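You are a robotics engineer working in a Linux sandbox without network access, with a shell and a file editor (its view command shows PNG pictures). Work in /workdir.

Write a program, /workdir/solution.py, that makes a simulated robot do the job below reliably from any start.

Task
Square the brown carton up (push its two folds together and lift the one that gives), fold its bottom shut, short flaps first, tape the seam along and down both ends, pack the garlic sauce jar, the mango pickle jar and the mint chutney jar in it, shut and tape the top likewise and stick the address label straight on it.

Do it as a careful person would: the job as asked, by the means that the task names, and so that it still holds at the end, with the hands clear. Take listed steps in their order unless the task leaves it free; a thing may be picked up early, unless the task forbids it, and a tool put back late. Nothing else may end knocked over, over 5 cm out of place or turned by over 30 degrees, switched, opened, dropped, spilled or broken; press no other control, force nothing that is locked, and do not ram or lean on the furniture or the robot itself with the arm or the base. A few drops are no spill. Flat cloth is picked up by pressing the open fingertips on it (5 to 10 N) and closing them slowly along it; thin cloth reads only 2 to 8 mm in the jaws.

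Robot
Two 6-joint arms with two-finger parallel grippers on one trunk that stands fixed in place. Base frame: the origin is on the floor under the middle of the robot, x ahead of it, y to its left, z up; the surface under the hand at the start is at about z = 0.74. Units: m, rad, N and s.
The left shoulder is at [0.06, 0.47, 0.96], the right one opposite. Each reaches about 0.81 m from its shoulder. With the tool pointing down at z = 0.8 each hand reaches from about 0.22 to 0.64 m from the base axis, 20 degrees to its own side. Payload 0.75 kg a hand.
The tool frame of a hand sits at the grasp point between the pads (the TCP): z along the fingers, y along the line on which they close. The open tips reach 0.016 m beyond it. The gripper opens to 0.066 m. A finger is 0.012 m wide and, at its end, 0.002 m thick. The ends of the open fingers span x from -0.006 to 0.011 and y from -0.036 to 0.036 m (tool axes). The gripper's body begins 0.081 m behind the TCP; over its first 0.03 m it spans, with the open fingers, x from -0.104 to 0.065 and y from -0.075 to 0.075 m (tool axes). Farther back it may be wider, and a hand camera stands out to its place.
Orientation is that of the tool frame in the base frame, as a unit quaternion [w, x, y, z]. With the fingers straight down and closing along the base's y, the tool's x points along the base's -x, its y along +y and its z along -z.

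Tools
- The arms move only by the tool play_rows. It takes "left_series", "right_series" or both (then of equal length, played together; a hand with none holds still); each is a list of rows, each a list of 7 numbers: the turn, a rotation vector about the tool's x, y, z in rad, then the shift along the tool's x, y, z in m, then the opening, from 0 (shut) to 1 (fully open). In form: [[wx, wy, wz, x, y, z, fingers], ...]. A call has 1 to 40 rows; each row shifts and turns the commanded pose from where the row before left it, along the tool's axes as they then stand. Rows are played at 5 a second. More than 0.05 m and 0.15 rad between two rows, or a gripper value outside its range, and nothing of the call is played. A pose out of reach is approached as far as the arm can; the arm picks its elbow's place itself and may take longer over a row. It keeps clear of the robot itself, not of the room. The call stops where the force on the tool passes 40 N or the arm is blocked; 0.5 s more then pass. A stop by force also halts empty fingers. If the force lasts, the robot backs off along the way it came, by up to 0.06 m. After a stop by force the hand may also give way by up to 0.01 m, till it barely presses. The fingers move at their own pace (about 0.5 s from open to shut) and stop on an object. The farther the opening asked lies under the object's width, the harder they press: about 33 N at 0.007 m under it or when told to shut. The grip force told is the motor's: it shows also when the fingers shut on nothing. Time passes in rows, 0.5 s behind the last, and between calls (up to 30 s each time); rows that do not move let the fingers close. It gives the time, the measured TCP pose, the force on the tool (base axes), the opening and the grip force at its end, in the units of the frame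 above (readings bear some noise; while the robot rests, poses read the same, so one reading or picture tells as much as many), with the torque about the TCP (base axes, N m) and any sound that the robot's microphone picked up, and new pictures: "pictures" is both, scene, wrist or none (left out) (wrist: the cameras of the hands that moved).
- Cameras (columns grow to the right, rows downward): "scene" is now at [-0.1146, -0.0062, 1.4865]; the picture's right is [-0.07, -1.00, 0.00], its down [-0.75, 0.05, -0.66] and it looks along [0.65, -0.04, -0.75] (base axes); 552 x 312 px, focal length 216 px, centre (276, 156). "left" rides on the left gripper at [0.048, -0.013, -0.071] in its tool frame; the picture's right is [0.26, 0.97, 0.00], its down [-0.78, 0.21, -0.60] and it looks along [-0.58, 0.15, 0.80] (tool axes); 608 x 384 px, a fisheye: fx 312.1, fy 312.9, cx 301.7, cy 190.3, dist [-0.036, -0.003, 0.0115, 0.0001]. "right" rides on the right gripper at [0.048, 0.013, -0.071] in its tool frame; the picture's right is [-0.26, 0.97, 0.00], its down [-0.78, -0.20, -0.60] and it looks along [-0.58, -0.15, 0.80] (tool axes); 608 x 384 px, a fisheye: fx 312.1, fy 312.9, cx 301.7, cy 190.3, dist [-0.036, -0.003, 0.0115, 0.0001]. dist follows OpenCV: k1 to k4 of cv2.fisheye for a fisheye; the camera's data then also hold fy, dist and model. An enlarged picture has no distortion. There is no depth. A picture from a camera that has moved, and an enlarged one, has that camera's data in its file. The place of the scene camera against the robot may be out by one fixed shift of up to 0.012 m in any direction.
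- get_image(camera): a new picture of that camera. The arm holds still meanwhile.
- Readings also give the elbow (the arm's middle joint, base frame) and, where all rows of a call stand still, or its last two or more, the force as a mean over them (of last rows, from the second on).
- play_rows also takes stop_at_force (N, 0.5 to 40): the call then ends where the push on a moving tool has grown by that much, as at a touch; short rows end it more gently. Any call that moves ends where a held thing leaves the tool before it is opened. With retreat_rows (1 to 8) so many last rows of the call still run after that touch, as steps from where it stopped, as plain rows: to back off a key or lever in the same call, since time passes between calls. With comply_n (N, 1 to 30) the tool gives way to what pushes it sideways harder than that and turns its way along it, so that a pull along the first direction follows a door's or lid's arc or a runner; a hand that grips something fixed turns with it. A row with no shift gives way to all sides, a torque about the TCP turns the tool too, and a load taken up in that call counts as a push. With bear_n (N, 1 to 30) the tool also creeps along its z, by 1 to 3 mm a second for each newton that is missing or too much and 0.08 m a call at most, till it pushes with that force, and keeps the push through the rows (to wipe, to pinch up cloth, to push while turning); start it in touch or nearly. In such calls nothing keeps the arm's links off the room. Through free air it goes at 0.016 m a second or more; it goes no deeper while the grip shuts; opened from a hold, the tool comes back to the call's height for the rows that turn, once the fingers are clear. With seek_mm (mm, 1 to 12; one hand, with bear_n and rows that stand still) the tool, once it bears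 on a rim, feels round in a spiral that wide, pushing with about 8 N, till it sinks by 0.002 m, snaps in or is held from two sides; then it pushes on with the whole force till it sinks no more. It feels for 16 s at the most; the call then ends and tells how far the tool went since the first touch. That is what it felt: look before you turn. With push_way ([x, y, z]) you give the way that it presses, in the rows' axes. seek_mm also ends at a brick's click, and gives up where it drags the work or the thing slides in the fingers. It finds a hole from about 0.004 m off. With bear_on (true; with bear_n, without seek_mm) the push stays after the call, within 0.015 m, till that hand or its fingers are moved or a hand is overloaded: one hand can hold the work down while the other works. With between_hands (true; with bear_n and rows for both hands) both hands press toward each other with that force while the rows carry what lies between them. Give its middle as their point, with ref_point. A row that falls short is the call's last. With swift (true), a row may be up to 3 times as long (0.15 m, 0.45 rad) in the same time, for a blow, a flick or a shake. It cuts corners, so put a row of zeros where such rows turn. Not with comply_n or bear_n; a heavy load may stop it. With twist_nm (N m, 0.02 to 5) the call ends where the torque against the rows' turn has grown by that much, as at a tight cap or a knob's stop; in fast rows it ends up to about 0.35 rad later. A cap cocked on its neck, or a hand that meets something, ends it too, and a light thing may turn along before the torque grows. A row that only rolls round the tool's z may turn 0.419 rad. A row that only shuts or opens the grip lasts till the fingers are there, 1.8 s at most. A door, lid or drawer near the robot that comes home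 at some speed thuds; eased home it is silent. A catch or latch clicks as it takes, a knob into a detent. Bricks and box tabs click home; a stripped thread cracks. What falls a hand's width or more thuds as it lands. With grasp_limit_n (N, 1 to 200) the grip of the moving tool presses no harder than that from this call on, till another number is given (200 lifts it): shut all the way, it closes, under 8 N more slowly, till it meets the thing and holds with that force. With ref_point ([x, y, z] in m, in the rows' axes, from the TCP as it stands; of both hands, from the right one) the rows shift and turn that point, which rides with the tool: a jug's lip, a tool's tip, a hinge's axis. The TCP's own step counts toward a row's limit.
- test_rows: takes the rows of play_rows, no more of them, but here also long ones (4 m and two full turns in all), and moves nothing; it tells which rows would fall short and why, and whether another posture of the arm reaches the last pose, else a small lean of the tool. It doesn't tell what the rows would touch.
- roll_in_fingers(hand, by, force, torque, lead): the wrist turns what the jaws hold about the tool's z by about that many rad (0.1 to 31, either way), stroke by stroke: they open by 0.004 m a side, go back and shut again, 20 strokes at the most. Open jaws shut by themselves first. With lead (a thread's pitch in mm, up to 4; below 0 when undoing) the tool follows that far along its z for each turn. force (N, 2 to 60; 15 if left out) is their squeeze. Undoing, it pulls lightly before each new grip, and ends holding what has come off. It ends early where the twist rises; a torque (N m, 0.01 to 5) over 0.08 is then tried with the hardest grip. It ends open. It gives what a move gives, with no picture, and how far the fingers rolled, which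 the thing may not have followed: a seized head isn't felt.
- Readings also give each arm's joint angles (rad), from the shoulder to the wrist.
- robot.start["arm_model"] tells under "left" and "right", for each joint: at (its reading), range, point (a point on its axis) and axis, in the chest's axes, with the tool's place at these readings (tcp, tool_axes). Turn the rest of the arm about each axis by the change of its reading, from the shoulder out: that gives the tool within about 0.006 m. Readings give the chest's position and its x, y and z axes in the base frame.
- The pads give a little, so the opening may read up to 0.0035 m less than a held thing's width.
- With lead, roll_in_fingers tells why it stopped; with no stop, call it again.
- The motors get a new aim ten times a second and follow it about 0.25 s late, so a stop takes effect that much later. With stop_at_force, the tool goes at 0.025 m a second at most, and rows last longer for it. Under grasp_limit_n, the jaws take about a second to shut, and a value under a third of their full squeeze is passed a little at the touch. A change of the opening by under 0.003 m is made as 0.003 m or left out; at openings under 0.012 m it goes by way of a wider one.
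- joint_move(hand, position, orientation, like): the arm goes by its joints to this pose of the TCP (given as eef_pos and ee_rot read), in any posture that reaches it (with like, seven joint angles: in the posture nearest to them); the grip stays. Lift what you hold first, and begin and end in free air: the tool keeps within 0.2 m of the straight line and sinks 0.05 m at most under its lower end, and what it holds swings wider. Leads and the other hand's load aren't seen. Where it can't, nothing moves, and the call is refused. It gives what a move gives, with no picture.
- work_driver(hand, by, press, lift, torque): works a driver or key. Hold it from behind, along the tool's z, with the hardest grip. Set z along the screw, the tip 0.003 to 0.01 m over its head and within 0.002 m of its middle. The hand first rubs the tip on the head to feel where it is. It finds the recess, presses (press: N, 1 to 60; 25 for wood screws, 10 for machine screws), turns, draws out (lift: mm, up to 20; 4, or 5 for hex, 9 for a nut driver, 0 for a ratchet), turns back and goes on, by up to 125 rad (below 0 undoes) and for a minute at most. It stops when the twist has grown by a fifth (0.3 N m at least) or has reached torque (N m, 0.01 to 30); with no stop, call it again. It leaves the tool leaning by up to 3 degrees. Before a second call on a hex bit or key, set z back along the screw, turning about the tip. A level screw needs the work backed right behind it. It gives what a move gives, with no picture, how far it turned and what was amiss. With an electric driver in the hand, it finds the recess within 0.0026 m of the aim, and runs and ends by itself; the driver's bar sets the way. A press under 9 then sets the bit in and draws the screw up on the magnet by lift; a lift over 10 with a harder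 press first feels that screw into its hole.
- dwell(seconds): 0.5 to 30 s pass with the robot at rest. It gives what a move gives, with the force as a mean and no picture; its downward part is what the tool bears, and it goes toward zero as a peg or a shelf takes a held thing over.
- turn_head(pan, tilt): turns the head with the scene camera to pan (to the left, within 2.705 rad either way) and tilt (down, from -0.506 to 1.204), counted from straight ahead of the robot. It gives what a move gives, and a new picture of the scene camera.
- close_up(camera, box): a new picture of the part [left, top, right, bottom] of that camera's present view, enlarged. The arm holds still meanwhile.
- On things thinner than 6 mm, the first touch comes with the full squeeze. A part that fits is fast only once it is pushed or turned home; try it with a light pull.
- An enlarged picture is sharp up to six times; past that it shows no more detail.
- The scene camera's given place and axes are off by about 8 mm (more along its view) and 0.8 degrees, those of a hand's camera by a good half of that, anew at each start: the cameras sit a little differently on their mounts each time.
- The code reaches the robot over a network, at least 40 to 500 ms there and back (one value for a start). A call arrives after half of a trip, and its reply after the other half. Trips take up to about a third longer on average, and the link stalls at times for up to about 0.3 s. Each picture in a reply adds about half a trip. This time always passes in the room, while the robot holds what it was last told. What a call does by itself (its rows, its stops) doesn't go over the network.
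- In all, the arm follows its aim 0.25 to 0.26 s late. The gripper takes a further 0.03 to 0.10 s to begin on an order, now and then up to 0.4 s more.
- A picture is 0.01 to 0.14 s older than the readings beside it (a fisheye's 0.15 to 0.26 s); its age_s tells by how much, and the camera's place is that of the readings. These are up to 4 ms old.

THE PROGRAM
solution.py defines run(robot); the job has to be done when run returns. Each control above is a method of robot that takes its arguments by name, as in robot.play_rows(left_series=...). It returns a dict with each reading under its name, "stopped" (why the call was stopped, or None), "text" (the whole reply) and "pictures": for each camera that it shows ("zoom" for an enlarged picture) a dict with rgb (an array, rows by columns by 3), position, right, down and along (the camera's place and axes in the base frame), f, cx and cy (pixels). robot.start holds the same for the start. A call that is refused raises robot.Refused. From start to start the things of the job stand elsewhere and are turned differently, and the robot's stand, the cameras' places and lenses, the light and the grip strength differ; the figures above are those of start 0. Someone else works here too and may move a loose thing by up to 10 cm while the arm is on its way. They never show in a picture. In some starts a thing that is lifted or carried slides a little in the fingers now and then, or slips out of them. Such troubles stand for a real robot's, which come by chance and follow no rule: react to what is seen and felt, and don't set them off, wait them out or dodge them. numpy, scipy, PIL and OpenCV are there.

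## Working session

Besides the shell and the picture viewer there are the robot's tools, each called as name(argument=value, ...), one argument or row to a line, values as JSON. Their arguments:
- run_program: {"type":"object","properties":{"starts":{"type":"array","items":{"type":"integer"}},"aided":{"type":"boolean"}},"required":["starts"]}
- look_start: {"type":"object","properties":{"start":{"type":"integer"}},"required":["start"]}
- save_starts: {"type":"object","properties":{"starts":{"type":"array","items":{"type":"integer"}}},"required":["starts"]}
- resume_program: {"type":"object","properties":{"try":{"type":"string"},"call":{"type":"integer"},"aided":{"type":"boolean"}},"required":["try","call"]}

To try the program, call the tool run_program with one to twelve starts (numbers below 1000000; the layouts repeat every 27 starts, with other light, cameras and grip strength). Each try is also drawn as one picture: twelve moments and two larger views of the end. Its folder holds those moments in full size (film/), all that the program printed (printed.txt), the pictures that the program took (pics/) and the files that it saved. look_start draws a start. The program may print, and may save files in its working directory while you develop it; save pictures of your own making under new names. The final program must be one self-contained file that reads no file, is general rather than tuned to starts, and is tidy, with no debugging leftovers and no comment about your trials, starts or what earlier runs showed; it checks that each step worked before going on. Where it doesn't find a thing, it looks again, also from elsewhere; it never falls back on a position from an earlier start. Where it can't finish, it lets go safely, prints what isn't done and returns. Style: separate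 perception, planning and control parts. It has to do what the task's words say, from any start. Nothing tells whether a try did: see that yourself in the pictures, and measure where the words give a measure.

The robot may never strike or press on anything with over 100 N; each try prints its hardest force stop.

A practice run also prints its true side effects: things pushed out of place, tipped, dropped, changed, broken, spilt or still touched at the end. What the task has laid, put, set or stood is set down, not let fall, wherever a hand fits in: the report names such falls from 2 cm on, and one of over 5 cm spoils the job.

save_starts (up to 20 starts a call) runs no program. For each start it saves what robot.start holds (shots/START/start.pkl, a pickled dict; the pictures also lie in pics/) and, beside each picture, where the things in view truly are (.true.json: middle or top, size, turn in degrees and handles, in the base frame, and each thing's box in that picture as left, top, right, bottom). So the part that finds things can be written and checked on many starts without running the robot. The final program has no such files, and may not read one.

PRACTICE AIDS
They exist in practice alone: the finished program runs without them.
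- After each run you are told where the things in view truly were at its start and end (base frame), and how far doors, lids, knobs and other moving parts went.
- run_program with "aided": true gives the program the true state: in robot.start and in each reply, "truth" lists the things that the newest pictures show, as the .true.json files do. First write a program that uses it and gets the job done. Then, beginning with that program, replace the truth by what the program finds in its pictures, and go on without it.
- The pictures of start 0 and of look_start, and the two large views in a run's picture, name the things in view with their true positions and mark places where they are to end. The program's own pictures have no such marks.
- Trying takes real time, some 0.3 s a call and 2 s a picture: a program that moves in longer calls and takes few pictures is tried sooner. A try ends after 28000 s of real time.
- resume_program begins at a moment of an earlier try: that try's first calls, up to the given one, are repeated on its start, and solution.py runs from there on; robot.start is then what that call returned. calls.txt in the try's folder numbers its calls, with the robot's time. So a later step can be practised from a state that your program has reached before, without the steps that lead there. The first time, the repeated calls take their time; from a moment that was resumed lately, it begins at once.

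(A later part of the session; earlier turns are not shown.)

```bash
cd /workdir; cat src/f_table.py; cat wrap.py; cat tmp/h4.py; cat tmp/s1.py
```

```text
from e_see import *

# ======================================================================
# Perception: the cameras and the table
# ======================================================================

class Eyes:
    """Takes pictures, and gives them as views from where the cameras truly are."""

    def __init__(self, robot, arms):
        self.robot, self.arms = robot, arms
        self.calibration = self.lens = self.tint = None

    def open(self):
        """Turn the head to the table, and learn its colour in each camera."""
        start = self.robot.start
        mounts = {h: np.linalg.inv(read_pose(start, h)) @ camera_pose(start["pictures"][h]) for h in HANDS}
        pictures = {"scene": self.arms.take(self.robot.turn_head(pan=-0.1, tilt=0.9))["pictures"]["scene"]}
        self.calibration = Calibration(mounts, camera_pose(pictures["scene"]))
        pictures.update({h: self._picture(h) for h in HANDS})
        self.lens = {name: View(picture, None, 0.0) for name, picture in pictures.items()}
        pictures["scene"] = self._picture("scene", *WHOLE_TABLE)
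        self.tint = {name: table_tint([picture]) for name, picture in pictures.items()}

    def joints(self, name):
        return None if name == "scene" else self.arms.read_joints(name)

    def place(self, name):
        return self.calibration.camera(name, self.joints(name))

    def _picture(self, name, point=None, half=None):
        if point is None or name != "scene":
            return self.arms.take(self.robot.get_image(camera=name))["pictures"][name]
        lens, T = self.lens[name], self.place(name)
        size = np.array(lens.rgb.shape[1::-1])
        reach = np.minimum(half * lens.f[0] / np.linalg.norm(point - T[:3, 3]) * size / size[0], size / 2)
        centre = np.clip(lens.project(point, T), reach, size - reach)
        box = np.clip(np.r_[centre - reach, centre + reach], 0, np.r_[size, size])
        return self.arms.take(self.robot.close_up(camera=name, box=box.tolist()))["pictures"]["zoom"]

    def look(self, name, point=None, half=None):
        """A view through a camera; through the scene camera, of this much to either side of a point."""
        picture = self._picture(name, point, half)
        given = self.calibration.given_scene if name == "scene" else camera_pose(picture)
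        return View(picture, self.place(name) @ np.linalg.inv(given) @ camera_pose(picture), self.tint[name])


WHOLE_TABLE = (np.array([0.48, -0.08, 0.76]), 0.85)
BOARD_SIZE, LABEL_HEIGHT = np.array([0.23, 0.11, 0.009]), 0.075
UNSEEN = [standing([0.7, 0], 0, [1.0, 2.4, 0.11]), standing([0.9, -0.1], 0, [0.6, 0.9, 0.28])]
CLUTTER = [standing([0.7, 0.8], 0, [0.5, 0.7, 0.04]), standing([0.7, -1.0], 0, [1.0, 0.7, 0.05]), standing([1.0, 0], 0, [0.44, 2.4, 0.14])]


class Table:
    """Where the things on the table were last seen."""

    def __init__(self, eyes):
        self.eyes = eyes
        self.edge = self.carton = self.gun = self.label = self.board = self.leaflet = None
        self.jars, self.packed = {}, []
        self.perhaps = []

    # ---- as obstacles

    def jar_posts(self, but=()):
        return [jar_post(foot) for name, foot in self.jars.items() if name not in (*but, *self.eyes.arms.held())]

    def blocks(self, but=()):
        """Blocks round all things but the carton, those named and those in the hands."""
        blocks = CLUTTER + self.jar_posts(but)
        if "board" not in but:
            blocks.append(standing(self.board[:3, 3], yaw_of(self.board[:3, 0]), BOARD_SIZE))
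        blocks.append(Block(self.leaflet @ pose([0.0965, 0, 0.121], rot(Y, 30)), [0.046, 0.42, 0.306]))
        feeder = apply(self.label, [0.033 if "label" in but else 0.021, 0, 0])
        blocks.append(standing(feeder, yaw_of(self.label[:3, 0]), [0.118 if "label" in but else 0.142, 0.12, LABEL_HEIGHT - 0.004 * ("label" in but)]))
        if "tape gun" not in (*but, *self.eyes.arms.held()):
            blocks += gun_blocks(self.gun)
        return blocks

    def all_blocks(self, but=()):
        return UNSEEN if self.carton is None else self.blocks(but) + [self.carton.block()]

    # ---- finding things

    def locate(self, look, T, within, turn):
        """The pose of a thing that was within this distance and turn of T. If it is not seen there, look wider, and from the hands."""
        for camera, reach in (("scene", within), ("scene", within + 0.15), ("left", within + 0.15), ("right", within + 0.15)):
            U = look.find(self.eyes.look(camera, T[:3, 3], max(1.9 * (look.size + reach), 0.2)), T, reach, turn)
            if U is not None and camera == "scene" and reach > 0.05:
                closer = look.find(self.eyes.look(camera, U[:3, 3], max(1.6 * look.size, 0.2)), U, 0.03, 7)
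                U = U if closer is None else closer
            if U is not None:
                return U
        raise Trouble(f"the {look.name} is not to be seen")

    def survey(self):
        """Find everything, knowing only which part of the table each thing is kept on."""
        view = self.eyes.look("scene", *WHOLE_TABLE)
        self.edge = find_edge(view)

        def anywhere(look, middle, within, turn):
            T = pose(middle, np.eye(3))
            U = look.find(view, T, within, turn)
            return self.locate(look, T, within, turn) if U is None else self.locate(look, U, 0.03, 7)

        self.leaflet = anywhere(LEAFLET_LOOK, [0.7, -0.1, TABLE], 0.25, 35)
        self.gun = anywhere(GUN_LOOK, [0.47, -0.44, GUN_HEIGHT], 0.22, 56)
        self.label = anywhere(LABEL_LOOK, [0.54, 0.23, TABLE + LABEL_HEIGHT], 0.22, 56)
        self.jars = {name: anywhere(look, [0.38, 0.24, TABLE + BOARD_SIZE[2]], 0.25, 0)[:3, 3] for name, look in JAR_LOOKS.items()}
        feet = np.array(list(self.jars.values()))
        row = np.linalg.svd(feet - feet.mean(axis=0))[2][0]
        self.board = pose([*feet.mean(axis=0)[:2], TABLE], rot(Z, yaw_of(row)))
        self.carton = lying_flat([0.45, -0.1], -90)
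        self.find_carton(0.3, 60, sure=0.3)

    def ground(self, point):
        """The spot under a point where a jar would stand."""
        on_board = (np.abs(apply(np.linalg.inv(self.board), point)[:2]) < BOARD_SIZE[:2] / 2).all()
        return np.array([point[0], point[1], TABLE + BOARD_SIZE[2] * on_board])

    def find_jar(self, name, hand=None):
        """Find a jar again, through a hand's camera if that sees it. Gives how far it was from where it was thought to be."""
        old = self.jars[name]
        foot = find_lid(self.eyes.look(hand), old) if hand else None
        if foot is None:
            foot = self.locate(JAR_LOOKS[name], pose(old, np.eye(3)), 0.03, 0)[:3, 3]
            if self.ground(foot)[2] != old[2]:
                foot = self.locate(JAR_LOOKS[name], pose(self.ground(foot), np.eye(3)), 0.03, 0)[:3, 3]
        self.jars[name] = foot
        return float(np.linalg.norm(self.jars[name] - old))

    def note_jar(self, name, foot):
        """Note where a jar has been stood, on the table or in the carton."""
        self.jars[name] = foot
        if (np.abs(apply(np.linalg.inv(self.carton.K), foot)) < HALF).all():
            self.packed.append(name)
            del self.jars[name]

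    def jar_stands(self, foot, hand):
        """Whether a hand's camera sees a jar stand on this spot."""
        return find_lid(self.eyes.look(hand), foot) is not None

    def spots(self):
        """Spots between the arms where a jar can stand, on the table or on the board."""
        grid = np.array([self.ground([x, y, 0]) for x in np.arange(self.edge + 0.045, 0.5, 0.02) for y in np.arange(-0.1, 0.13, 0.02)])
        beyond = (np.abs(apply(np.linalg.inv(self.board), grid)[:, :2]) - BOARD_SIZE[:2] / 2).max(axis=1)
        return grid[np.abs(beyond) > JAR_RADIUS + 0.008]

    def find_gun(self, hand=None):
        old = self.gun
        U = GUN_LOOK.find(self.eyes.look(hand), old, 0.04, 7) if hand else None
        self.gun = self.locate(GUN_LOOK, old, 0.03, 35) if U is None else U
        return float(np.linalg.norm(apply(self.gun, GUN_GRIP[:3, 3]) - apply(old, GUN_GRIP[:3, 3])))

    def label_at(self, place, within=0.03, turn=7):
        """The label's pose if the scene camera sees it near this place, or None."""
        return LABEL_LOOK.find(self.eyes.look("scene", place[:3, 3], 0.2), place, within, turn)

    def find_label(self, hand):
        """Find the label again. The hand's camera sees it edge on, and can only tell that it is still there."""
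        old, seen = self.label, self.label_at(self.label)
        if seen is not None or LABEL_LOOK.find(self.eyes.look(hand), old, 0.04, 7) is None:
            self.label = self.locate(LABEL_LOOK, old, 0.03, 35) if seen is None else seen
        return float(np.linalg.norm(apply(self.label, LABEL_PINCH) - apply(old, LABEL_PINCH)))

    def expect(self, carton, *others):
        """Note how the carton is going to be, and how else it may turn out."""
        self.carton, self.perhaps = carton, others

    def find_carton(self, within=0.05, turn=28, sure=0.72):
        """Find the carton again, within this distance and turn of a state that it is expected in, till so much of its outline matches."""
        states, matches = [self.carton, *self.perhaps], [(None, 0.0)]
        for camera, reach, swing in (("scene", within, turn), ("scene", within + 0.15, 90), ("left", 0.2, 90), ("right", 0.2, 90)):
            view = self.view_of_carton(None, camera, 1.8 * max(reach - 0.05, 0))
            found = [search_carton(view, state, reach, np.linspace(-swing, swing, 2 * (swing // 7) + 1)) for state in states]
            found = [c for c, score in sorted(found, key=lambda f: -f[1])[:3] if score > 0.4]
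            if found and camera == "scene" and reach > 0.05:
                view = self.view_of_carton(found[0])
            matches += [match_carton(view, c) for c in found]
            carton, share = max(matches, key=lambda match: match[1])
            if share > (sure if (camera, reach) == ("scene", within) else 0.7 * sure):
                return self.expect(carton)
        raise Trouble("the carton is not to be seen as it should be")

    def find_all(self):
        for name in self.jars:
            self.find_jar(name)
        self.find_gun()
        self.find_carton()

    def view_of_carton(self, carton=None, camera="scene", more=0.0):
        carton = carton or self.carton
        return self.eyes.look(camera, carton.middle(), 1.35 * np.linalg.norm(carton.block().half) + more)

    def carton_is_still(self):
        """Whether what the hands leave to be seen of the carton is where it was."""
        carton, share = fit_carton(self.view_of_carton(), self.carton, 0.008)
        return share > 0.25 and alike(carton.K, self.carton.K)

    def find_grip(self, grip):
        """How the gun lies in the right hand, which took it with this grip."""
        hand = self.eyes.arms.pose("right")
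        seen, share = fit_grip(self.eyes.look("scene", (hand @ np.linalg.inv(grip))[:3, 3], 0.3), hand, grip)
        if share < 0.25:
            raise Trouble("the tape gun is not to be seen in the hand")
        return seen

    def find_tape(self):
        """Which lengths of tape are seen to differ from the card beside them, along the seam and down the left wall."""
        view, lid = self.view_of_carton(), Lid(self.carton)

        def contrast(middles):
            def colour(ys):
                pixels = view.project(apply(lid.T, np.array([[m + y * Y for y in ys] for m in middles])))
                return np.column_stack([np.median(view.sample(image, pixels), axis=1) for image in (*view.tint.transpose(2, 0, 1), 0.6 * view.light)])

            ys = np.linspace(0.007, 0.017, 5)
            return colour(np.r_[ys, -ys]) - colour(np.r_[ys + 0.028, -ys - 0.028])

        top = contrast(np.linspace([0.097, 0, CARD / 2], [-0.097, 0, CARD / 2], 11))
        wall = contrast(np.array([[-HALF[0], 0, z] for z in (-0.01, -0.028, -0.047)]))
        return top[:, 1] > 0.3, np.linalg.norm(wall, axis=1) > 0.065

    def confirm_label(self, place):
        """See that the label lies straight at this place on the carton."""
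        seen = self.label_at(place, 0.04, 21)
        if seen is None or not alike(seen, pose(seen[:3, 3], place[:3, :3]), 1.4):
            raise Trouble("the label is not seen to lie straight on the carton")
"""Development wrapper round build/sol.py: logs, saves states (st/CALL.pkl), resumes (cfg.json), records replies for replay."""
import sys,json,pickle,time,os,traceback,functools
sys.path.insert(0,os.environ.get('SOL','/workdir/build'))
import sol
from sol import *
np.set_printoptions(precision=4,suppress=True,linewidth=190)
class G:robot=None;job=None;step=0;depth=0;out=None;save=True
def log(*a):
    r=G.robot;line='%4d %5.0f '%(r.n,r.t)+'  '*G.depth+' '.join(map(str,a))
    if G.out is None:G.out=open('log.txt','a')
    G.out.write(line+'\n');G.out.flush()
class Proxy:
    def __init__(s,robot,n=0):
        s.r=robot;s.start=robot.start;s.Refused=robot.Refused;s.n=n;s.t=0;s.truth={};s.now=[];s.note(robot.start);s.rec=None
        if G.save:s.rec=open('replies.pkl','wb');s.record('start',{},robot.start)
    def record(s,name,kw,r):
        if s.rec:pickle.dump((s.n,name,kw,r if isinstance(r,str) else {**r,'pictures':{k:{a:b for a,b in v.items() if a!='rgb'} for k,v in (r.get('pictures') or {}).items()}}),s.rec);s.rec.flush()
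    def note(s,r):
        s.t=r.get('time_s',s.t)
        if r.get('truth'):s.now=r['truth'];s.truth.update({t['name']:t for t in s.now})
    def __getattr__(s,name):
        def call(**kw):
            if s.t>getattr(G,'limit',1e9):raise Stop
            s.n+=1
            try:r=getattr(s.r,name)(**kw)
            except s.Refused as e:log('REFUSED',name,str(e)[:200]);s.record(name,kw,str(e));raise
            s.note(r);s.record(name,kw,r)
            if r.get('stopped'):log('STOPPED',r['stopped'][:200])
            h=[x for x in re.findall(r'heard: (.*)',r.get('text','')) if x!='rip']
            if h:log('heard',*h)
            return r
        return call
class Pk(pickle.Pickler):
    def persistent_id(s,o):
        if isinstance(o,Proxy):return 'robot'
        if isinstance(o,np.ndarray) and o.size>50000:return ('a',o.shape)
class Gone:pass
class Un(pickle.Unpickler):
    def find_class(s,m,n):
        try:return super().find_class(m,n)
        except AttributeError:return Gone
    def persistent_load(s,p):return G.robot if p=='robot' else np.zeros(p[1],np.uint8)
def save():
    if G.save:
        os.makedirs('st',exist_ok=True)
        with open('st/%d.pkl'%G.robot.n,'wb') as f:Pk(f).dump((G.job,G.step,G.robot.n,G.robot.truth))
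def true_carton(truth):
    L={t['name'][13:]:t for t in truth if t['name'].startswith('brown carton') and 'inside' not in t['name']}
    sq=[t['now'] if n!='back wall' else 180-t['now'] for n,t in L.items() if n in('left wall','right wall','back wall')]
    if not sq:return None
    th=np.radians(sq[0]);e=np.array([np.cos(th),-np.sin(th),0])*0.07
    mid={'':np.array([0,0.0018,0])-e,'front':np.array([0,0.0018,0])-e,'back':e-[0,0.0018,0],'left':np.array([-0.1068,0,0]),'right':np.array([0.1068,0,0])}
    M=[];P=[]
    for n,t in L.items():
        w=n.split()
        if not w or w[1]=='wall':M.append(mid[w[0] if w else '']);P.append(t['centre'])
        else:M.append(mid[w[0]]+Z*0.0505*(1 if w[1]=='top' else -1));P.append(t['pivot'])
    M=np.array(M);P=np.array(P);U,S,V=np.linalg.svd((P-P.mean(0)).T@(M-M.mean(0)));R=U@np.diag([1,1,np.linalg.det(U@V)])@V
    return pose(P.mean(0)-R@M.mean(0),R),sq[0],{''.join(w[0] for w in n.split()[:2]):round(t['now']) for n,t in L.items() if 'flap' in n and abs(t['now'])>1}
def mm(v):return '('+' '.join('%.0f'%(x*1e3) for x in v)+')'
def desc(c):return '%s y%.1f sq%.0f %s up%s lo%s'%(mm(c.middle()),c.yaw(),c.square,'stands' if c.stands() else 'lies',[int(round(a)) for a in c.upper],[int(round(a)) for a in c.lower])
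def truth_line():
    t=true_carton(G.robot.now)
    return '' if t is None else '| TRUE %s y%.1f z%s sq%.0f %s'%(mm(t[0][:3,3]),yaw_of(t[0][:3,0]),t[0][:3,2].round(2),t[1],' '.join('%s%d'%kv for kv in sorted(t[2].items())))
def thing(name):
    t=[t for t in G.robot.now if t['name']==name]
    return '| TRUE %s y%.1f tilt%g'%(mm(t[0]['centre']),t[0]['yaw'],t[0]['tilt']) if t else ''
def short(a):
    if isinstance(a,Way):return '%s:%s:%.2f'%(a.hand[0],re.sub(r'np\.\w+|\s','',str(a.note))[:40] if not isinstance(a.note,(np.ndarray,Tube)) else '',a.merit)
    if isinstance(a,Carton):return desc(a)
    if isinstance(a,Station):return [k for k,v in vars(sol).items() if v is a][0]
    if isinstance(a,np.ndarray):return mm(a[:3,3]) if a.shape==(4,4) else mm(a) if a.shape==(3,) else '.'
    if isinstance(a,(list,tuple)):return '['+' '.join(short(x) for x in a[:4])+']'
    if isinstance(a,(float,np.floating)):return '%.4g'%a
    return str(a) if isinstance(a,(str,int,bool,np.bool_,type(None))) else '.'
def watch(cls,name,after=None,enter=False,saves=False):
    if not hasattr(cls,name):return
    f=getattr(cls,name)
    @functools.wraps(f)
    def g(s,*a,**k):
        if enter:log('>',name,*map(short,a));G.depth+=1
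        t0=time.process_time()
        try:r=f(s,*a,**k)
        finally:G.depth-=enter
        dt=time.process_time()-t0
        if after:
            x=after(s,r,*a,**k)
            if x is not None:log(name,x,'[%.0fs]'%dt if dt>3 else '')
        if saves:save()
        return r
    setattr(cls,name,g)
for n in 'bring carry fold_shorts hook_longs fold_longs take_jar stand_jar take_gun lay_gun peel_label recover give_up start move_gun_aside withdraw'.split():watch(Job,n,enter=True)
watch(Table,'find_carton',lambda s,r,*a,**k:desc(s.carton)+' '+truth_line(),saves=True)
watch(Table,'carton_is_still',lambda s,r:None if r else 'NO '+truth_line())
watch(Table,'find_jar',lambda s,r,name,hand=None:'%s %s %s moved %.1f %s'%(name,hand,mm(s.jars[name]),r*1e3,thing(name)))
watch(Table,'find_gun',lambda s,r,hand=None:'%s %s y%.1f moved %.1f %s'%(hand,mm(s.gun[:3,3]),yaw_of(s.gun[:3,0]),r*1e3,thing('red tape gun')))
watch(Table,'find_label',lambda s,r,hand=None:'%s %s y%.1f moved %.1f %s'%(hand,mm(s.label[:3,3]),yaw_of(s.label[:3,0]),r*1e3,thing('address label')))
watch(Table,'confirm_label',lambda s,r,place:'%s y%.1f %s'%(mm(place[:3,3]),yaw_of(place[:3,0]),thing('address label')))
watch(Station,'place',lambda s,r,*a:short(r))
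watch(Calibration,'add',lambda s,r,name,*a:None if r else name+' not found')
watch(Job,'look_round',lambda s,r:'zero L%s R%s looks %d'%(*(np.degrees(s.arms.arm[h].zero).round(1) for h in HANDS),len(s.eyes.calibration.looks)))
watch(Job,'touch_folds',lambda s,r,tube,sq:'slack %s right z %.1f miss %.1f'%(mm(tube.slack),(s.arms.spot('right',tube.TIPS['right'])[2]-TABLE)*1e3,s.arms.miss('right')[2]*1e3))
watch(Job,'lift_fold',lambda s,r,*a:'%s below %.4f'%(r,s.below_fold))
def beta(r):return np.degrees(np.arctan2(r[0,2],-r[2,2]))
def true_grip(arms,near):
    T=arms.pose('right');TG=true_gun(G.robot.now,T@np.linalg.inv(near));return None if TG is None else np.linalg.inv(TG)@T
def gdesc(g):return 'none' if g is None else '%s beta %.1f roller-in-hand %s'%(mm(g[:3,3]),beta(g),mm(apply(np.linalg.inv(g),ROLLER)))
def roller_line(ro):
    G.robot.now=ro.arms.reading.get('truth',[]);TG=true_gun(G.robot.now,ro.arms.pose('right')@np.linalg.inv(ro.grip));tc=true_carton(G.robot.now)
    s='felt %s gap %.4f'%(mm(np.linalg.inv(ro.lid.T)[:3,:3]@ro.felt),ro.arms.gap('right'))
    if TG is None or tc is None:return s
    R=tc[0][:3,:3]*np.sign(np.diag(tc[0][:3,:3].T@ro.lid.T[:3,:3]));p=R.T@(apply(TG,ROLLER)-tc[0][:3,3])-HALF[2]*Z
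    return s+' TRUE roller %s axis %s carton %s y%.1f'%(mm(p),(R.T@TG[:3,2]).round(2),mm(tc[0][:3,3]),yaw_of(R[:,0]))
watch(Table,'find_grip',lambda s,r,g:gdesc(r)+' | TRUE '+gdesc(true_grip(s.eyes.arms,r)))
watch(Roller,'roll',lambda s,r,key,times=1,feel=1:'(%.0f %.0f) x%g rips %d %s'%(key[0]*1e3,key[1]*1e3,times,r,roller_line(s)))
watch(Job,'lay_strip',lambda s,r:r,enter=True)
watch(Table,'find_tape',lambda s,r:'%s %s'%(r[0].astype(int),r[1].astype(int)))
watch(Table,'jar_stands',lambda s,r,foot,hand:"%s %s %s"%(r,mm(foot),min((thing(n) for n in LIDS if thing(n)),key=lambda t:np.abs(np.array(re.findall(r"-?\d+",t)[:2],float)-foot[:2]*1e3).sum(),default="")))
watch(Arms,'grasp',lambda s,r,hand,name,*a,**k:'%s %s gap %.4f miss %s'%(hand,name,s.gap(hand),mm(s.miss(hand))))
watch(Arms,'settle',lambda s,r,hand,*a,**k:None if r or (np.linalg.norm(s.miss(hand))<0.003 and 'along' not in k) else '%s FAILED miss %s'%(hand,mm(s.miss(hand))))
class Stop(BaseException):pass
_attempt=Job.attempt
def attempt(s,name,step,*a,**k):
    i=G.order=getattr(G,'order',-1)+1
    if i<G.step:return True
    if i>=G.until:raise Stop
    G.step=i;log('==',name);save();ok=_attempt(s,name,step,*a,**k);G.times.append('%d:%.0f'%(i,G.robot.t));return ok
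Job.attempt=attempt
def _print(*a):
    log('PRINT',*a);print('[%d]'%G.robot.n,*[str(x)[:110] for x in a]);G.most=getattr(G,'most',99)-1
    if G.most<0:raise Stop
sol.print=_print
def run(robot,cfg=None):
    cfg=cfg or json.load(open('/workdir/cfg.json'));G.until=cfg.get('until',99);G.times=[];G.robot=Proxy(robot);print(time.strftime('%H:%M:%S'),end=' ')
    p=robot.start.get('pictures',{}).get('zoom')
    G.most=cfg.get('troubles',5);G.limit=cfg.get('limit',1500)
    if 'resumes' in cfg:
        for c in cfg['resumes']:
            d,n=c['at'];d='/workdir/runs/'+d
            with open(d+'/replies.pkl','rb') as f:
                while True:
                    rec=pickle.load(f)
                    if rec[0]==n:break
            if abs(float([l for l in open(d+'/calls.txt') if l.split()[0]==str(n)][0].split()[1])-robot.start['time_s'])<0.06 and (p is None or np.allclose(np.r_[rec[3]['pictures']['zoom']['along'],rec[3]['pictures']['zoom']['f']],np.r_[p['along'],p['f']])):cfg={**c,'resume':'%s/st/%d.pkl'%(d,n)};G.until=cfg.get('until',99);break
        else:raise SystemError('no state')
    if cfg.get('hook'):exec(open(cfg['hook']).read(),globals())
    try:
        if cfg.get('resume'):
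            G.job,G.step,G.robot.n,G.robot.truth=Un(open(cfg['resume'],'rb')).load();G.step=cfg.get('step',G.step)
            if cfg.get('first'):exec(cfg['first'],{**globals(),'job':G.job})
        else:G.job=Job(G.robot)
        G.job.run()
    except Stop:
        log('stop')
        if G.order==G.until:G.step=G.until;save()
    except Exception:log('CRASH',traceback.format_exc());print('CRASH',traceback.format_exc()[-400:])
    print('steps',*G.times,'cpu %.0f'%time.process_time(),time.strftime('%H:%M:%S'))

def step_log(cls,name,line):
    """log a line after each call of an Arms method"""
    watch(cls,name,lambda s,r,*a,**k:line(s))
def lidline(arms):
    Ti=np.linalg.inv(Lid(G.job.table.carton).T);G.robot.now=arms.reading.get('truth',[])
    return ' '.join('%s e%s F%s g%.0f'%(h[0],mm(Ti[:3,:3]@arms.miss(h)),np.round(arms.reading[h+'_wrist_force']).astype(int),arms.gap(h)*1e3) for h in HANDS)+re.sub(r'z\[.*?\]','',truth_line())
def true_gun(truth,near):
    """The gun's true pose, from its truth record and a pose near it."""
    t=[t for t in truth if t['name']=='red tape gun']
    if not t:return None
    t=t[0];box=CORNERS*np.array(t['size'])/2
    from scipy.optimize import least_squares
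    def at(x):return pose(x[:3],near[:3,:3]@rot_exp(x[3:]))
    def res(x):
        T=at(x);z=apply(T,box)[:,2]
        return np.r_[(x[:3]-t['centre'])/3e-4,(apply(T,[-0.0935,-0.0172,0])-t['handles'][0])/3e-4,(np.array([z.min(),z.max()])-t['foot_top_z'])/3e-4,(np.degrees(np.arccos(T[2,2]))-t['tilt'])/.3,((yaw_of(T[:3,0])-t['yaw']+180)%360-180)*np.hypot(*T[:2,0])/.3]
    s=least_squares(res,np.r_[t['centre'],0,0,0]);return at(s.x)
watch(Arms,'swing',lambda s,r,**k:None if max(np.abs(s.joints(h)-s.arm[h].aim).max() for h in HANDS)<0.25 else 'POSTURE OFF %s'%[(s.joints(h)-s.arm[h].aim).round(2) for h in HANDS])
watch(Arms,'_pass_straight_wrist',lambda s,r,*a:'hop')
def line(arms):
    Ti=np.linalg.inv(Lid(G.job.table.carton).T);G.robot.now=arms.reading.get('truth',[]);t=true_carton(G.robot.now)
    return ' '.join('%s%s g%.0f'%(h[0],mm(Ti[:3,:3]@arms.miss(h)),arms.gap(h)*1e3) for h in HANDS)+(' | %s y%.1f z%s sq%.0f %s'%(mm(Ti[:3,:3]@(t[0][:3,3]-G.job.table.carton.middle())),yaw_of(t[0][:3,0]),t[0][:3,2].round(2),t[1],' '.join('%s%d'%kv for kv in sorted(t[2].items()))) if t else '')
def traced(name):
    f=getattr(Job,name)
    def g(s,*a,**k):
        G.lid=getattr(G,'lid',0)+1
        try:return f(s,*a,**k)
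        finally:G.lid-=1
    setattr(Job,name,g)
for n in ('hook_longs','fold_longs'):traced(n)
watch(Arms,'trace',lambda s,r,*a,**k:line(s) if getattr(G,'lid',0) else None)
import sys,re,glob,numpy as np
for d in sorted(glob.glob('/workdir/runs/%03d_*'%int(sys.argv[1]))):
    print('==',d.split('start')[1]);cur=None
    def flush():
        global cur
        if cur is None:return
        lat=[r[3] for r in cur['r'] if r[3] is not None]
        s=''
        last=None
        for key,x,rips,l,gap in cur['r']:
            part='U' if key[0]==121 else 'T' if key[1]==14 else 'D'
            if part!=last:s+=' '+part+':'
            last=part;s+=(str(rips) if x==1 else 'abcde'[min(rips,4)])
        g=[r[4] for r in cur['r']]
        print(' ',cur['n'],cur['g'],'lat',(min(lat),max(lat)) if lat else '', 'gap %.1f-%.1f'%(cur['g0']*1e3,max(g+[0])*1e3),s,cur['e']);cur=None
    g0=0
    for l in open(d+'/log.txt'):
        m=re.search(r'grasp right tape gun gap ([\d.]+)',l)
        if m:g0=float(m[1])
        if '> lay_strip' in l:flush();cur=dict(n=l.split()[0],g='',r=[],e='',g0=g0)
        if cur is None:continue
        m=re.search(r'find_grip .*?beta ([\d.]+).*TRUE .*?beta ([\d.]+)',l)
        if m:cur['g']='b %s/%s'%(m[1],m[2])
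        m=re.search(r'roll \((\S+) (\S+)\) x(\S+) rips (\d+) .*gap ([\d.]+)(?: TRUE roller \(\S+ (\S+))?',l)
        if m:cur['r'].append(((int(m[1]),int(m[2])),float(m[3]),int(m[4]),int(m[6]) if m[6] and m[2]=='14' else None,float(m[5])))
        m=re.search(r'PRINT Trouble.*: (.*)',l)
        if m:cur['e']+=' !'+m[1][:30];flush();continue
        m=re.search(r'find_tape (.*)',l)
        if m:cur['e']+=' '+m[1].replace(' ','');flush()
    flush()
```

```bash
cd /workdir; python3 tmp/s1.py 93; ls runs/093_start291; grep -c "POSTURE OFF" runs/093_*/log.txt; grep -c "hop" runs/093_*/log.txt
```

```text
== 271
  190 b 35.8/35.1 lat (-6, 1) gap 21.9-22.1  U:1100101 T:0a1121111111 D:100110  [11111111111][111]
  504 b 39.9/39.5 lat (1, 9) gap 22.1-22.4  U:1001001 T:0b1110b111110a D:100101  [11111111111][111]
== 272
  198 b 49.9/49.2 lat  gap 21.8-21.8  U:0000100ba  !the gun's roller does not run 
  246 b 46.3/45.0 lat  gap 21.8-22.1  U:1000000  !the gun's roller does not run 
  320 b 38.8/37.4 lat (17, 33) gap 22.1-22.8  U:0000000aaaaaaaaaaaa T:0a0a0a0a0a0a0a0a0a0a0a D:000000aaaaaaaaaa  [11100000000][000]
== 276
  178 b 38.8/38.3 lat (-5, 0) gap 21.8-22.1  U:1010101 T:0a1111111111 D:100110  [11111111111][111]
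  465 b 38.5/38.1 lat (-16, -3) gap 21.8-22.3  U:1010101 T:0a1120b0a110a0a0a D:100110  [11111111000][111]
  548 b 35.4/34.4 lat (-13, -3) gap 21.8-22.3  U:1001101 T:0a1111111111 D:100011  [11111111111][111]
== 278
  191 b 51.8/51.1 lat (-18, -13) gap 22.0-23.1  U:1001000bababaaaaaaa T:10a0a0a0a0a0a0a0a0a0a D:100100aaaaaaaaaa  [11000000000][111]
  291 b 52.1/51.7 lat (-20, -11) gap 22.0-23.1  U:1001010 T:10a0a0a0a0a0a0a0a0a0a D:100100aaaaaaaaaa  [11000000000][111]
  380 b 52.8/51.9 lat (-18, -11) gap 22.0-22.7  U:1010010 T:10a0a0a0a0a0a0a0a0a0a D:000000aaaaaaaaaa  [11000000000][111]
  471 b 52.6/51.8 lat  gap 22.0-22.7  U:1000000ba  !the gun's roller does not run 
  521 b 52.5/51.6 lat  gap 22.0-23.1  U:1000010baa  !the gun's roller does not run 
  570 b 51.9/51.1 lat  gap 22.0-22.4  U:1001000ba  !the gun's roller does not run 
  615 b 52.4/52.3 lat  gap 22.0-22.4  U:1001000ba  !the gun's roller does not run 
== 285
  220 b 38.4/37.6 lat (-5, 4) gap 21.9-22.1  U:1010011 T:0a1111121111 D:100101  [11111111111][111]
  540 b 40.6/39.6 lat (-5, 0) gap 22.1-22.2  U:1010100 T:11111111111 D:000000aaaaaaaaac  [11111111111][100]
  645 b 37.7/35.9 lat (-6, 5) gap 21.9-23.4  U:2101010 T:11111111110a D:100010aaaabaaabb  [11111111111][111]
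== 286
  216 b 49.2/49.0 lat  gap 21.8-22.2  U:1010000ba  !the gun's roller does not run 
  266 b 49.5/49.1 lat  gap 21.8-22.2  U:1000001aa  !the gun's roller does not run 
  316 b 48.9/48.3 lat (-19, -6) gap 21.8-22.2  U:1010100 T:111111110a0a0a D:100110  [11111111000][111]
  396 b 50.0/49.4 lat (-16, -7) gap 21.8-22.2  U:1001001 T:0a1111111110a D:100110  [11111111111][111]
  696 b 49.7/49.5 lat (-10, -5) gap 21.8-22.2  U:1001101 T:0a1111111111 D:100111  [11111111111][111]
== 288
  278 b 38.6/37.8 lat (1, 8) gap 22.3-22.3  U:1010001 T:0a1121111111 D:100110  [11111111111][111]
  549 b 42.4/40.9 lat (-5, -1) gap 22.1-22.3  U:1010100 T:1110a1111111 D:100110  [11111111111][111]
== 290
  202 b 54.2/53.6 lat (-9, -5) gap 21.9-22.1  U:1000000bababaabaaba T:11111111110a D:100110  [11111111111][111]
  510 b 47.9/47.3 lat  gap 21.9-22.1  U:1000001a  !the gun's roller does not run 
  555 b 37.4/36.4 lat  gap 21.9-22.3  U:2000000ba  !the gun's roller does not run 
  605 b 48.6/48.2 lat  gap 22.1-22.3  U:2000000b  !the gun's roller does not run 
  653 b 37.7/36.8 lat (-9, -1) gap 21.9-23.0  U:1001010 T:0a1111111111 D:000010baaaaaabab  [11111111111][111]
== 291
  190 b 39.9/39.3 lat  gap 21.8-22.4  U:1000010b  !the gun's roller does not run 
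  246 b 42.0/41.5 lat (-7, 1) gap 21.8-22.6  U:1010101 T:0a110b1111110a D:100101  [11111111111][111]
  574 b 38.7/37.9 lat (-8, -1) gap 21.8-22.9  U:1010101 T:0a1111111111 D:100101  [11111111111][111]
== 293
  212 b 40.4/39.3 lat  gap 21.9-22.1  U:1000001a  !the gun's roller does not run 
  260 b 40.0/39.3 lat (-7, -3) gap 21.9-21.9  U:1001102 T:11111111111 D:100101  [11111111111][111]
  550 b 39.6/38.6 lat (-8, -2) gap 21.9-22.1  U:1010101 T:0a1111111111 D:100011  [11111111111][111]
== 294
  207 b 37.9/37.0 lat (-3, 0) gap 21.8-22.0  U:1000001abaabaabaaba T:0a1111111111 D:100101  [11111111111][111]
== 295
  194 b 40.2/39.9 lat (4, 9) gap 21.8-22.1  U:1000101 T:0a1111111111 D:100101  [11111111111][111]
  513 b 41.6/41.5 lat  gap 21.8-22.1  U:1000001a  !the gun's roller does not run 
  561 b 39.5/39.6 lat (0, 2) gap 21.8-22.4  U:1010101 T:0a1111111111 D:000110aaaabaaaba  [11111111111][111]
calls.txt
film
film.png
log.txt
pics
printed.txt
replies.pkl
solution.py
st
runs/093_start271/log.txt:0
runs/093_start272/log.txt:0
runs/093_start276/log.txt:0
runs/093_start278/log.txt:0
runs/093_start285/log.txt:0
runs/093_start286/log.txt:0
runs/093_start288/log.txt:0
runs/093_start290/log.txt:0
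runs/093_start291/log.txt:0
runs/093_start293/log.txt:0
runs/093_start294/log.txt:0
runs/093_start295/log.txt:0
runs/093_start271/log.txt:0
runs/093_start272/log.txt:0
runs/093_start276/log.txt:1
runs/093_start278/log.txt:0
runs/093_start285/log.txt:0
runs/093_start286/log.txt:0
runs/093_start288/log.txt:1
runs/093_start290/log.txt:0
runs/093_start291/log.txt:1
runs/093_start293/log.txt:0
runs/093_start294/log.txt:0
runs/093_start295/log.txt:1
```

```bash
cd /workdir; ls runs/093_start291/film runs/*.png 2>/dev/null | tail -20; cat runs/093_start291/printed.txt | tail -30
```

```text
runs/093_start291/film:
00_0s.png
01_38s.png
02_99s.png
03_176s.png
04_251s.png
05_357s.png
06_496s.png
07_691s.png
08_902s.png
09_1117s.png
10_1306s.png
11_1483s.png
11:16:11 [218] Trouble in taping the bottom: the gun's roller does not run as it should
[348] Trouble in packing the jars: a thing does not stay where it is seen
[680] The carton is packed, taped and labelled.
steps 0:176 1:251 2:374 3:709 4:765 5:1051 6:1189 7:1399 8:1482 cpu 51 12:00:50
```

View /workdir/runs/093_start291/film.png

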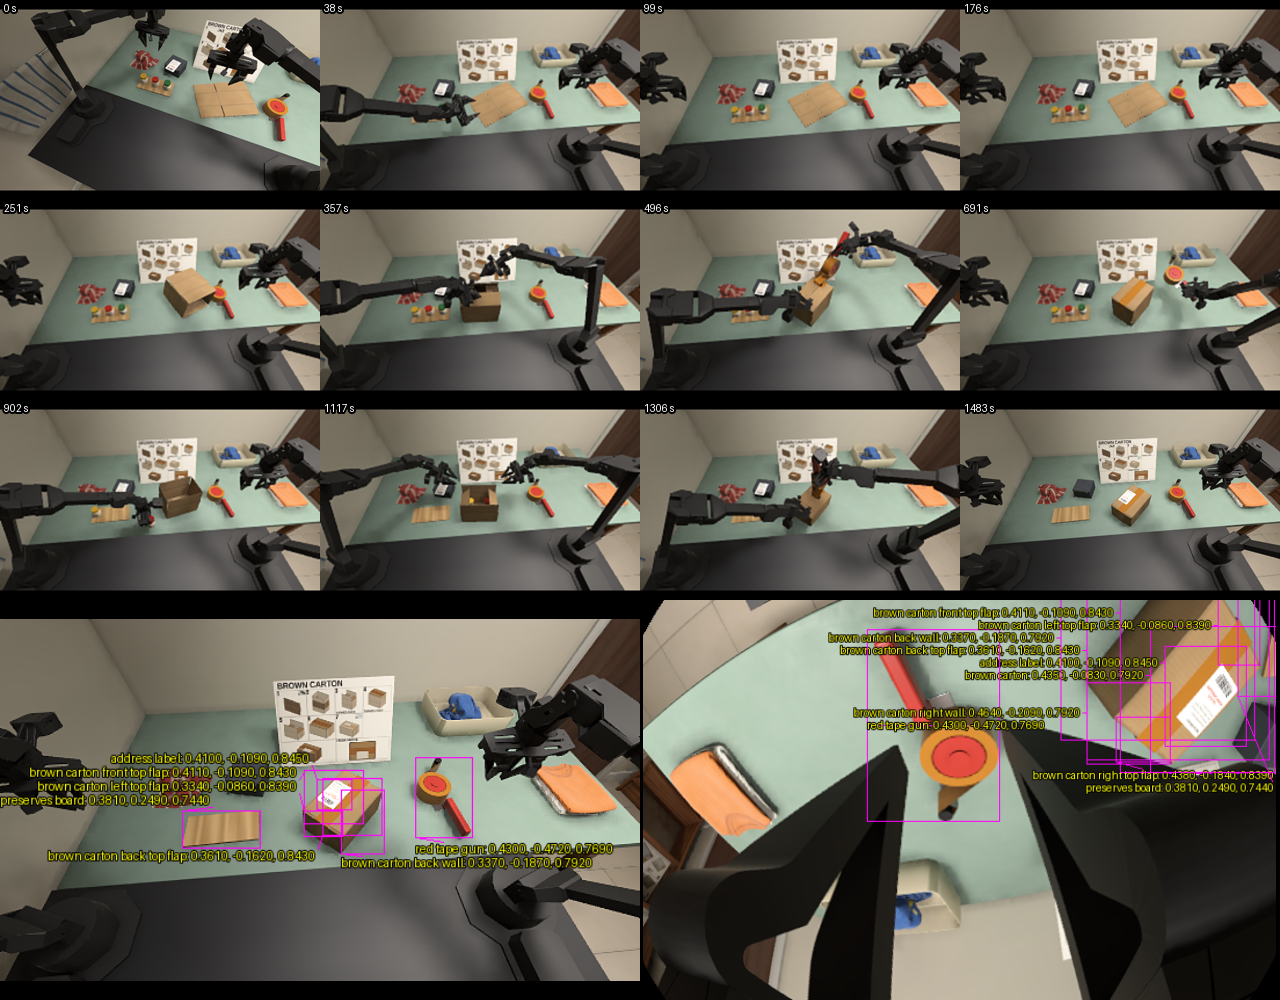

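```bash
cd /workdir; awk '$1>=170 && $1<=262' runs/093_start278/log.txt | cut -c1-175
```

```text
 170   346 find_carton (373 -61 861) y-92.7 sq91 stands up[45, 88, 45, 82] lo[0, 0, 0, 0] | TRUE (371 -55 861) y-93.1 z[ 0.  0. -1.] sq90 bb42 fb43 rb86 
 170   346 == taping the bottom
 170   346 > bring TAPING
 170   346   place [(385 -135 861) y-43.0 sq91 stands up[45, 88, 45, 82] lo[0, 0, 0, 0] 0.6333] 
 170   346   > carry (385 -135 861) y-43.0 sq91 stands up[45, 88, 45, 82] lo[0, 0, 0, 0]
 170   346     > start l:(8,-60,1,0.08):0.74
 176   359     grasp left carton gap 0.0024 miss (2 2 -0) 
 182   373     find_carton (385 -137 861) y-43.2 sq91 stands up[41, 89, 43, 82] lo[0, 0, 0, 0] | TRUE (385 -132 861) y-43.5 z[ 0.   -0.01 -1.  ] sq90 bb42 fb42 lb86 rb86 
 182   373 > take_gun
 182   373   > start r:0:0.75
 184   381   find_gun right (437 -348 769) y5.7 moved 3.8 | TRUE (438 -344 769) y5.0 tilt0 
 188   386   find_gun right (437 -348 769) y5.4 moved 0.3 | TRUE (438 -344 769) y5.0 tilt0 
 190   388   grasp right tape gun gap 0.0220 miss (1 0 -0) 
 191   391 > lay_strip
 191   391   > start r:None:1.00
 194   397   find_grip (-45 -21 0) beta 51.8 roller-in-hand (118 23 146) | TRUE (-44 -8 -3) beta 51.1 roller-in-hand (118 43 143) 
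 195   400   > start l:(-0.06,0,0,40,-1):0.80
 202   418   roll (121 -52) x1 rips 1 felt (0 0 0) gap 0.0224 TRUE roller (121 -12 -52) axis [-0.05 -1.    0.07] carton (384 -130 863) y-43.4 
 203   419   roll (121 -43) x1 rips 0 felt (0 0 0) gap 0.0227 TRUE roller (121 -12 -48) axis [-0.05 -1.    0.07] carton (384 -130 863) y-43.4 
 204   420   roll (121 -34) x1 rips 0 felt (0 0 0) gap 0.0227 TRUE roller (121 -13 -39) axis [-0.03 -1.    0.06] carton (384 -130 863) y-43.4 
 205   421   roll (121 -25) x1 rips 1 felt (0 0 0) gap 0.0227 TRUE roller (122 -12 -31) axis [-0.05 -1.    0.07] carton (384 -130 863) y-43.4 
 206   422   roll (121 -16) x1 rips 0 felt (0 0 0) gap 0.0227 TRUE roller (120 -13 -21) axis [-0.05 -1.    0.07] carton (384 -129 863) y-43.4 
 207   423   roll (121 -7) x1 rips 0 felt (0 0 0) gap 0.0227 TRUE roller (121 -13 -12) axis [-0.04 -1.    0.07] carton (384 -129 863) y-43.4 
 208   424   roll (121 2) x1 rips 0 felt (0 0 0) gap 0.0227 TRUE roller (121 -12 -3) axis [-0.06 -1.    0.07] carton (384 -129 863) y-43.4 
 209   425   roll (121 -7) x1.3 rips 1 felt (0 0 0) gap 0.0227 TRUE roller (120 -11 -7) axis [-0.07 -1.    0.07] carton (384 -129 863) y-43.4 
 210   426   roll (121 -16) x1.3 rips 0 felt (0 0 0) gap 0.0227 TRUE roller (120 -14 -16) axis [-0.05 -1.    0.07] carton (384 -129 863) y-43.4 
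 211   427   roll (121 -25) x1.3 rips 1 felt (0 0 0) gap 0.0227 TRUE roller (121 -10 -26) axis [-0.07 -0.99  0.07] carton (384 -129 863) y-43.4 
 212   428   roll (121 -34) x1.3 rips 0 felt (0 0 0) gap 0.0227 TRUE roller (122 -10 -35) axis [-0.08 -0.99  0.07] carton (384 -129 863) y-43.4 
 213   430   roll (121 -43) x1.3 rips 1 felt (0 0 0) gap 0.0227 TRUE roller (120 -11 -44) axis [-0.06 -1.    0.07] carton (384 -129 863) y-43.4 
 214   431   roll (121 -52) x1.3 rips 0 felt (0 0 0) gap 0.0227 TRUE roller (121 -11 -53) axis [-0.07 -1.    0.07] carton (384 -129 863) y-43.4 
 215   432   roll (121 -43) x1.3 rips 0 felt (0 0 0) gap 0.0227 TRUE roller (122 -13 -50) axis [-0.05 -1.    0.07] carton (384 -129 863) y-43.4 
 216   433   roll (121 -34) x1.3 rips 0 felt (0 0 0) gap 0.0231 TRUE roller (121 -15 -40) axis [-0.04 -1.    0.07] carton (384 -129 863) y-43.4 
 217   434   roll (121 -25) x1.3 rips 0 felt (0 0 0) gap 0.0231 TRUE roller (122 -15 -33) axis [-0.03 -1.    0.07] carton (384 -129 863) y-43.4 
 218   435   roll (121 -16) x1.3 rips 0 felt (0 0 0) gap 0.0231 TRUE roller (121 -12 -23) axis [-0.05 -1.    0.07] carton (384 -129 863) y-43.4 
 219   436   roll (121 -7) x1.3 rips 0 felt (0 0 0) gap 0.0231 TRUE roller (121 -14 -13) axis [-0.04 -1.    0.08] carton (384 -129 863) y-43.3 
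 220   437   roll (121 2) x1.3 rips 0 felt (0 0 0) gap 0.0231 TRUE roller (121 -13 -4) axis [-0.04 -1.    0.07] carton (383 -129 863) y-43.3 
 222   443   heard snap, rip
 222   443   roll (100 14) x1 rips 1 felt (0 0 0) gap 0.0220 TRUE roller (88 -13 14) axis [-0.07 -1.    0.03] carton (384 -128 861) y-43.3 
 223   445   roll (80 14) x1 rips 0 felt (0 0 0) gap 0.0220 TRUE roller (67 -16 14) axis [-0.09 -1.    0.04] carton (384 -128 861) y-43.3 
 224   445   roll (80 14) x1.4 rips 0 felt (0 0 0) gap 0.0220 TRUE roller (64 -17 14) axis [-0.07 -1.    0.03] carton (384 -128 861) y-43.3 
 225   447   roll (60 14) x1 rips 0 felt (0 0 0) gap 0.0220 TRUE roller (46 -14 14) axis [-0.11 -0.99  0.02] carton (384 -128 861) y-43.3 
 226   448   roll (60 14) x1.4 rips 0 felt (0 0 0) gap 0.0220 TRUE roller (45 -15 14) axis [-0.07 -1.    0.02] carton (384 -128 861) y-43.3 
 227   450   roll (40 14) x1 rips 0 felt (0 0 0) gap 0.0220 TRUE roller (25 -17 14) axis [-0.09 -1.    0.02] carton (384 -128 861) y-43.3 
 228   451   roll (40 14) x1.4 rips 0 felt (0 0 0) gap 0.0220 TRUE roller (26 -17 14) axis [-0.1  -1.    0.01] carton (384 -128 861) y-43.3 
 232   463   roll (20 14) x1 rips 0 felt (0 0 3) gap 0.0220 TRUE roller (8 -17 14) axis [-0.09 -1.    0.02] carton (383 -128 861) y-43.2 
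 233   464   roll (20 14) x1.4 rips 0 felt (0 0 3) gap 0.0220 TRUE roller (8 -17 14) axis [-0.09 -1.    0.02] carton (383 -129 861) y-43.4 
 234   465   heard snap
 234   465   roll (0 14) x1 rips 0 felt (0 0 3) gap 0.0220 TRUE roller (-11 -16 14) axis [-0.09 -1.    0.  ] carton (383 -129 861) y-43.4 
 235   466   roll (0 14) x1.4 rips 0 felt (0 0 3) gap 0.0220 TRUE roller (-13 -16 13) axis [-0.08 -1.    0.01] carton (383 -129 861) y-43.4 
 236   468   roll (-20 14) x1 rips 0 felt (0 0 3) gap 0.0220 TRUE roller (-28 -16 14) axis [-0.1 -1.  -0. ] carton (383 -129 861) y-43.3 
 237   469   roll (-20 14) x1.4 rips 0 felt (0 0 3) gap 0.0220 TRUE roller (-29 -17 13) axis [-0.09 -1.    0.  ] carton (383 -129 861) y-43.3 
 238   471   roll (-40 14) x1 rips 0 felt (0 0 3) gap 0.0220 TRUE roller (-45 -17 14) axis [-0.08 -1.    0.  ] carton (383 -129 861) y-43.4 
 239   471   roll (-40 14) x1.4 rips 0 felt (0 0 3) gap 0.0220 TRUE roller (-45 -17 14) axis [-0.08 -1.    0.  ] carton (382 -129 861) y-43.3 
 240   473   roll (-60 14) x1 rips 0 felt (0 0 3) gap 0.0220 TRUE roller (-64 -18 13) axis [-0.07 -1.    0.  ] carton (382 -129 861) y-43.3 
 241   474   roll (-60 14) x1.4 rips 0 felt (0 0 3) gap 0.0224 TRUE roller (-65 -18 13) axis [-0.08 -1.    0.  ] carton (382 -129 861) y-43.3 
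 242   476   roll (-80 14) x1 rips 0 felt (0 0 3) gap 0.0224 TRUE roller (-80 -17 14) axis [-0.08 -1.   -0.02] carton (382 -129 861) y-43.3 
 243   476   roll (-80 14) x1.4 rips 0 felt (0 0 3) gap 0.0224 TRUE roller (-81 -18 13) axis [-0.08 -1.   -0.01] carton (382 -129 861) y-43.3 
 244   478   roll (-100 14) x1 rips 0 felt (0 0 3) gap 0.0227 TRUE roller (-100 -18 13) axis [-0.08 -1.   -0.02] carton (382 -129 862) y-43.1 
 245   479   roll (-100 14) x1.4 rips 0 felt (0 0 3) gap 0.0227 TRUE roller (-99 -18 14) axis [-0.08 -1.   -0.02] carton (382 -129 862) y-43.3 
 245   479   > start l:(0.0,0.05,-50,60,1):0.63
 255   498   roll (-121 -9) x1 rips 1 felt (5 0 3) gap 0.0220 TRUE roller (-122 -13 -16) axis [-0.05 -1.   -0.05] carton (383 -129 862) y-43.3 
 256   499   roll (-130 -10) x1 rips 0 felt (5 0 3) gap 0.0220 TRUE roller (-129 -11 -20) axis [-0.07 -0.99 -0.07] carton (383 -129 862) y-43.3 
 257   501   roll (-130 -26) x1 rips 0 felt (5 0 3) gap 0.0220 TRUE roller (-132 -9 -36) axis [-0.06 -1.   -0.07] carton (383 -129 862) y-43.3 
 258   502   roll (-121 -27) x1 rips 1 felt (5 0 3) gap 0.0224 TRUE roller (-122 -13 -40) axis [-0.06 -1.   -0.05] carton (383 -129 862) y-43.3 
 259   503   roll (-121 -37) x1 rips 0 felt (5 0 3) gap 0.0224 TRUE roller (-122 -10 -45) axis [-0.06 -1.   -0.07] carton (383 -129 862) y-43.3 
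 260   504   roll (-121 -47) x1 rips 0 felt (5 0 3) gap 0.0224 TRUE roller (-123 -10 -56) axis [-0.06 -1.   -0.07] carton (383 -129 862) y-43.3 
 261   505   roll (-121 -37) x1.3 rips 0 felt (5 0 3) gap 0.0227 TRUE roller (-124 -13 -54) axis [-0.07 -1.   -0.05] carton (383 -129 862) y-43.3 
 262   506   roll (-121 -27) x1.3 rips 0 felt (5 0 3) gap 0.0227 TRUE roller (-122 -13 -46) axis [-0.07 -1.   -0.05] carton (383 -129 862) y-43.3 
```

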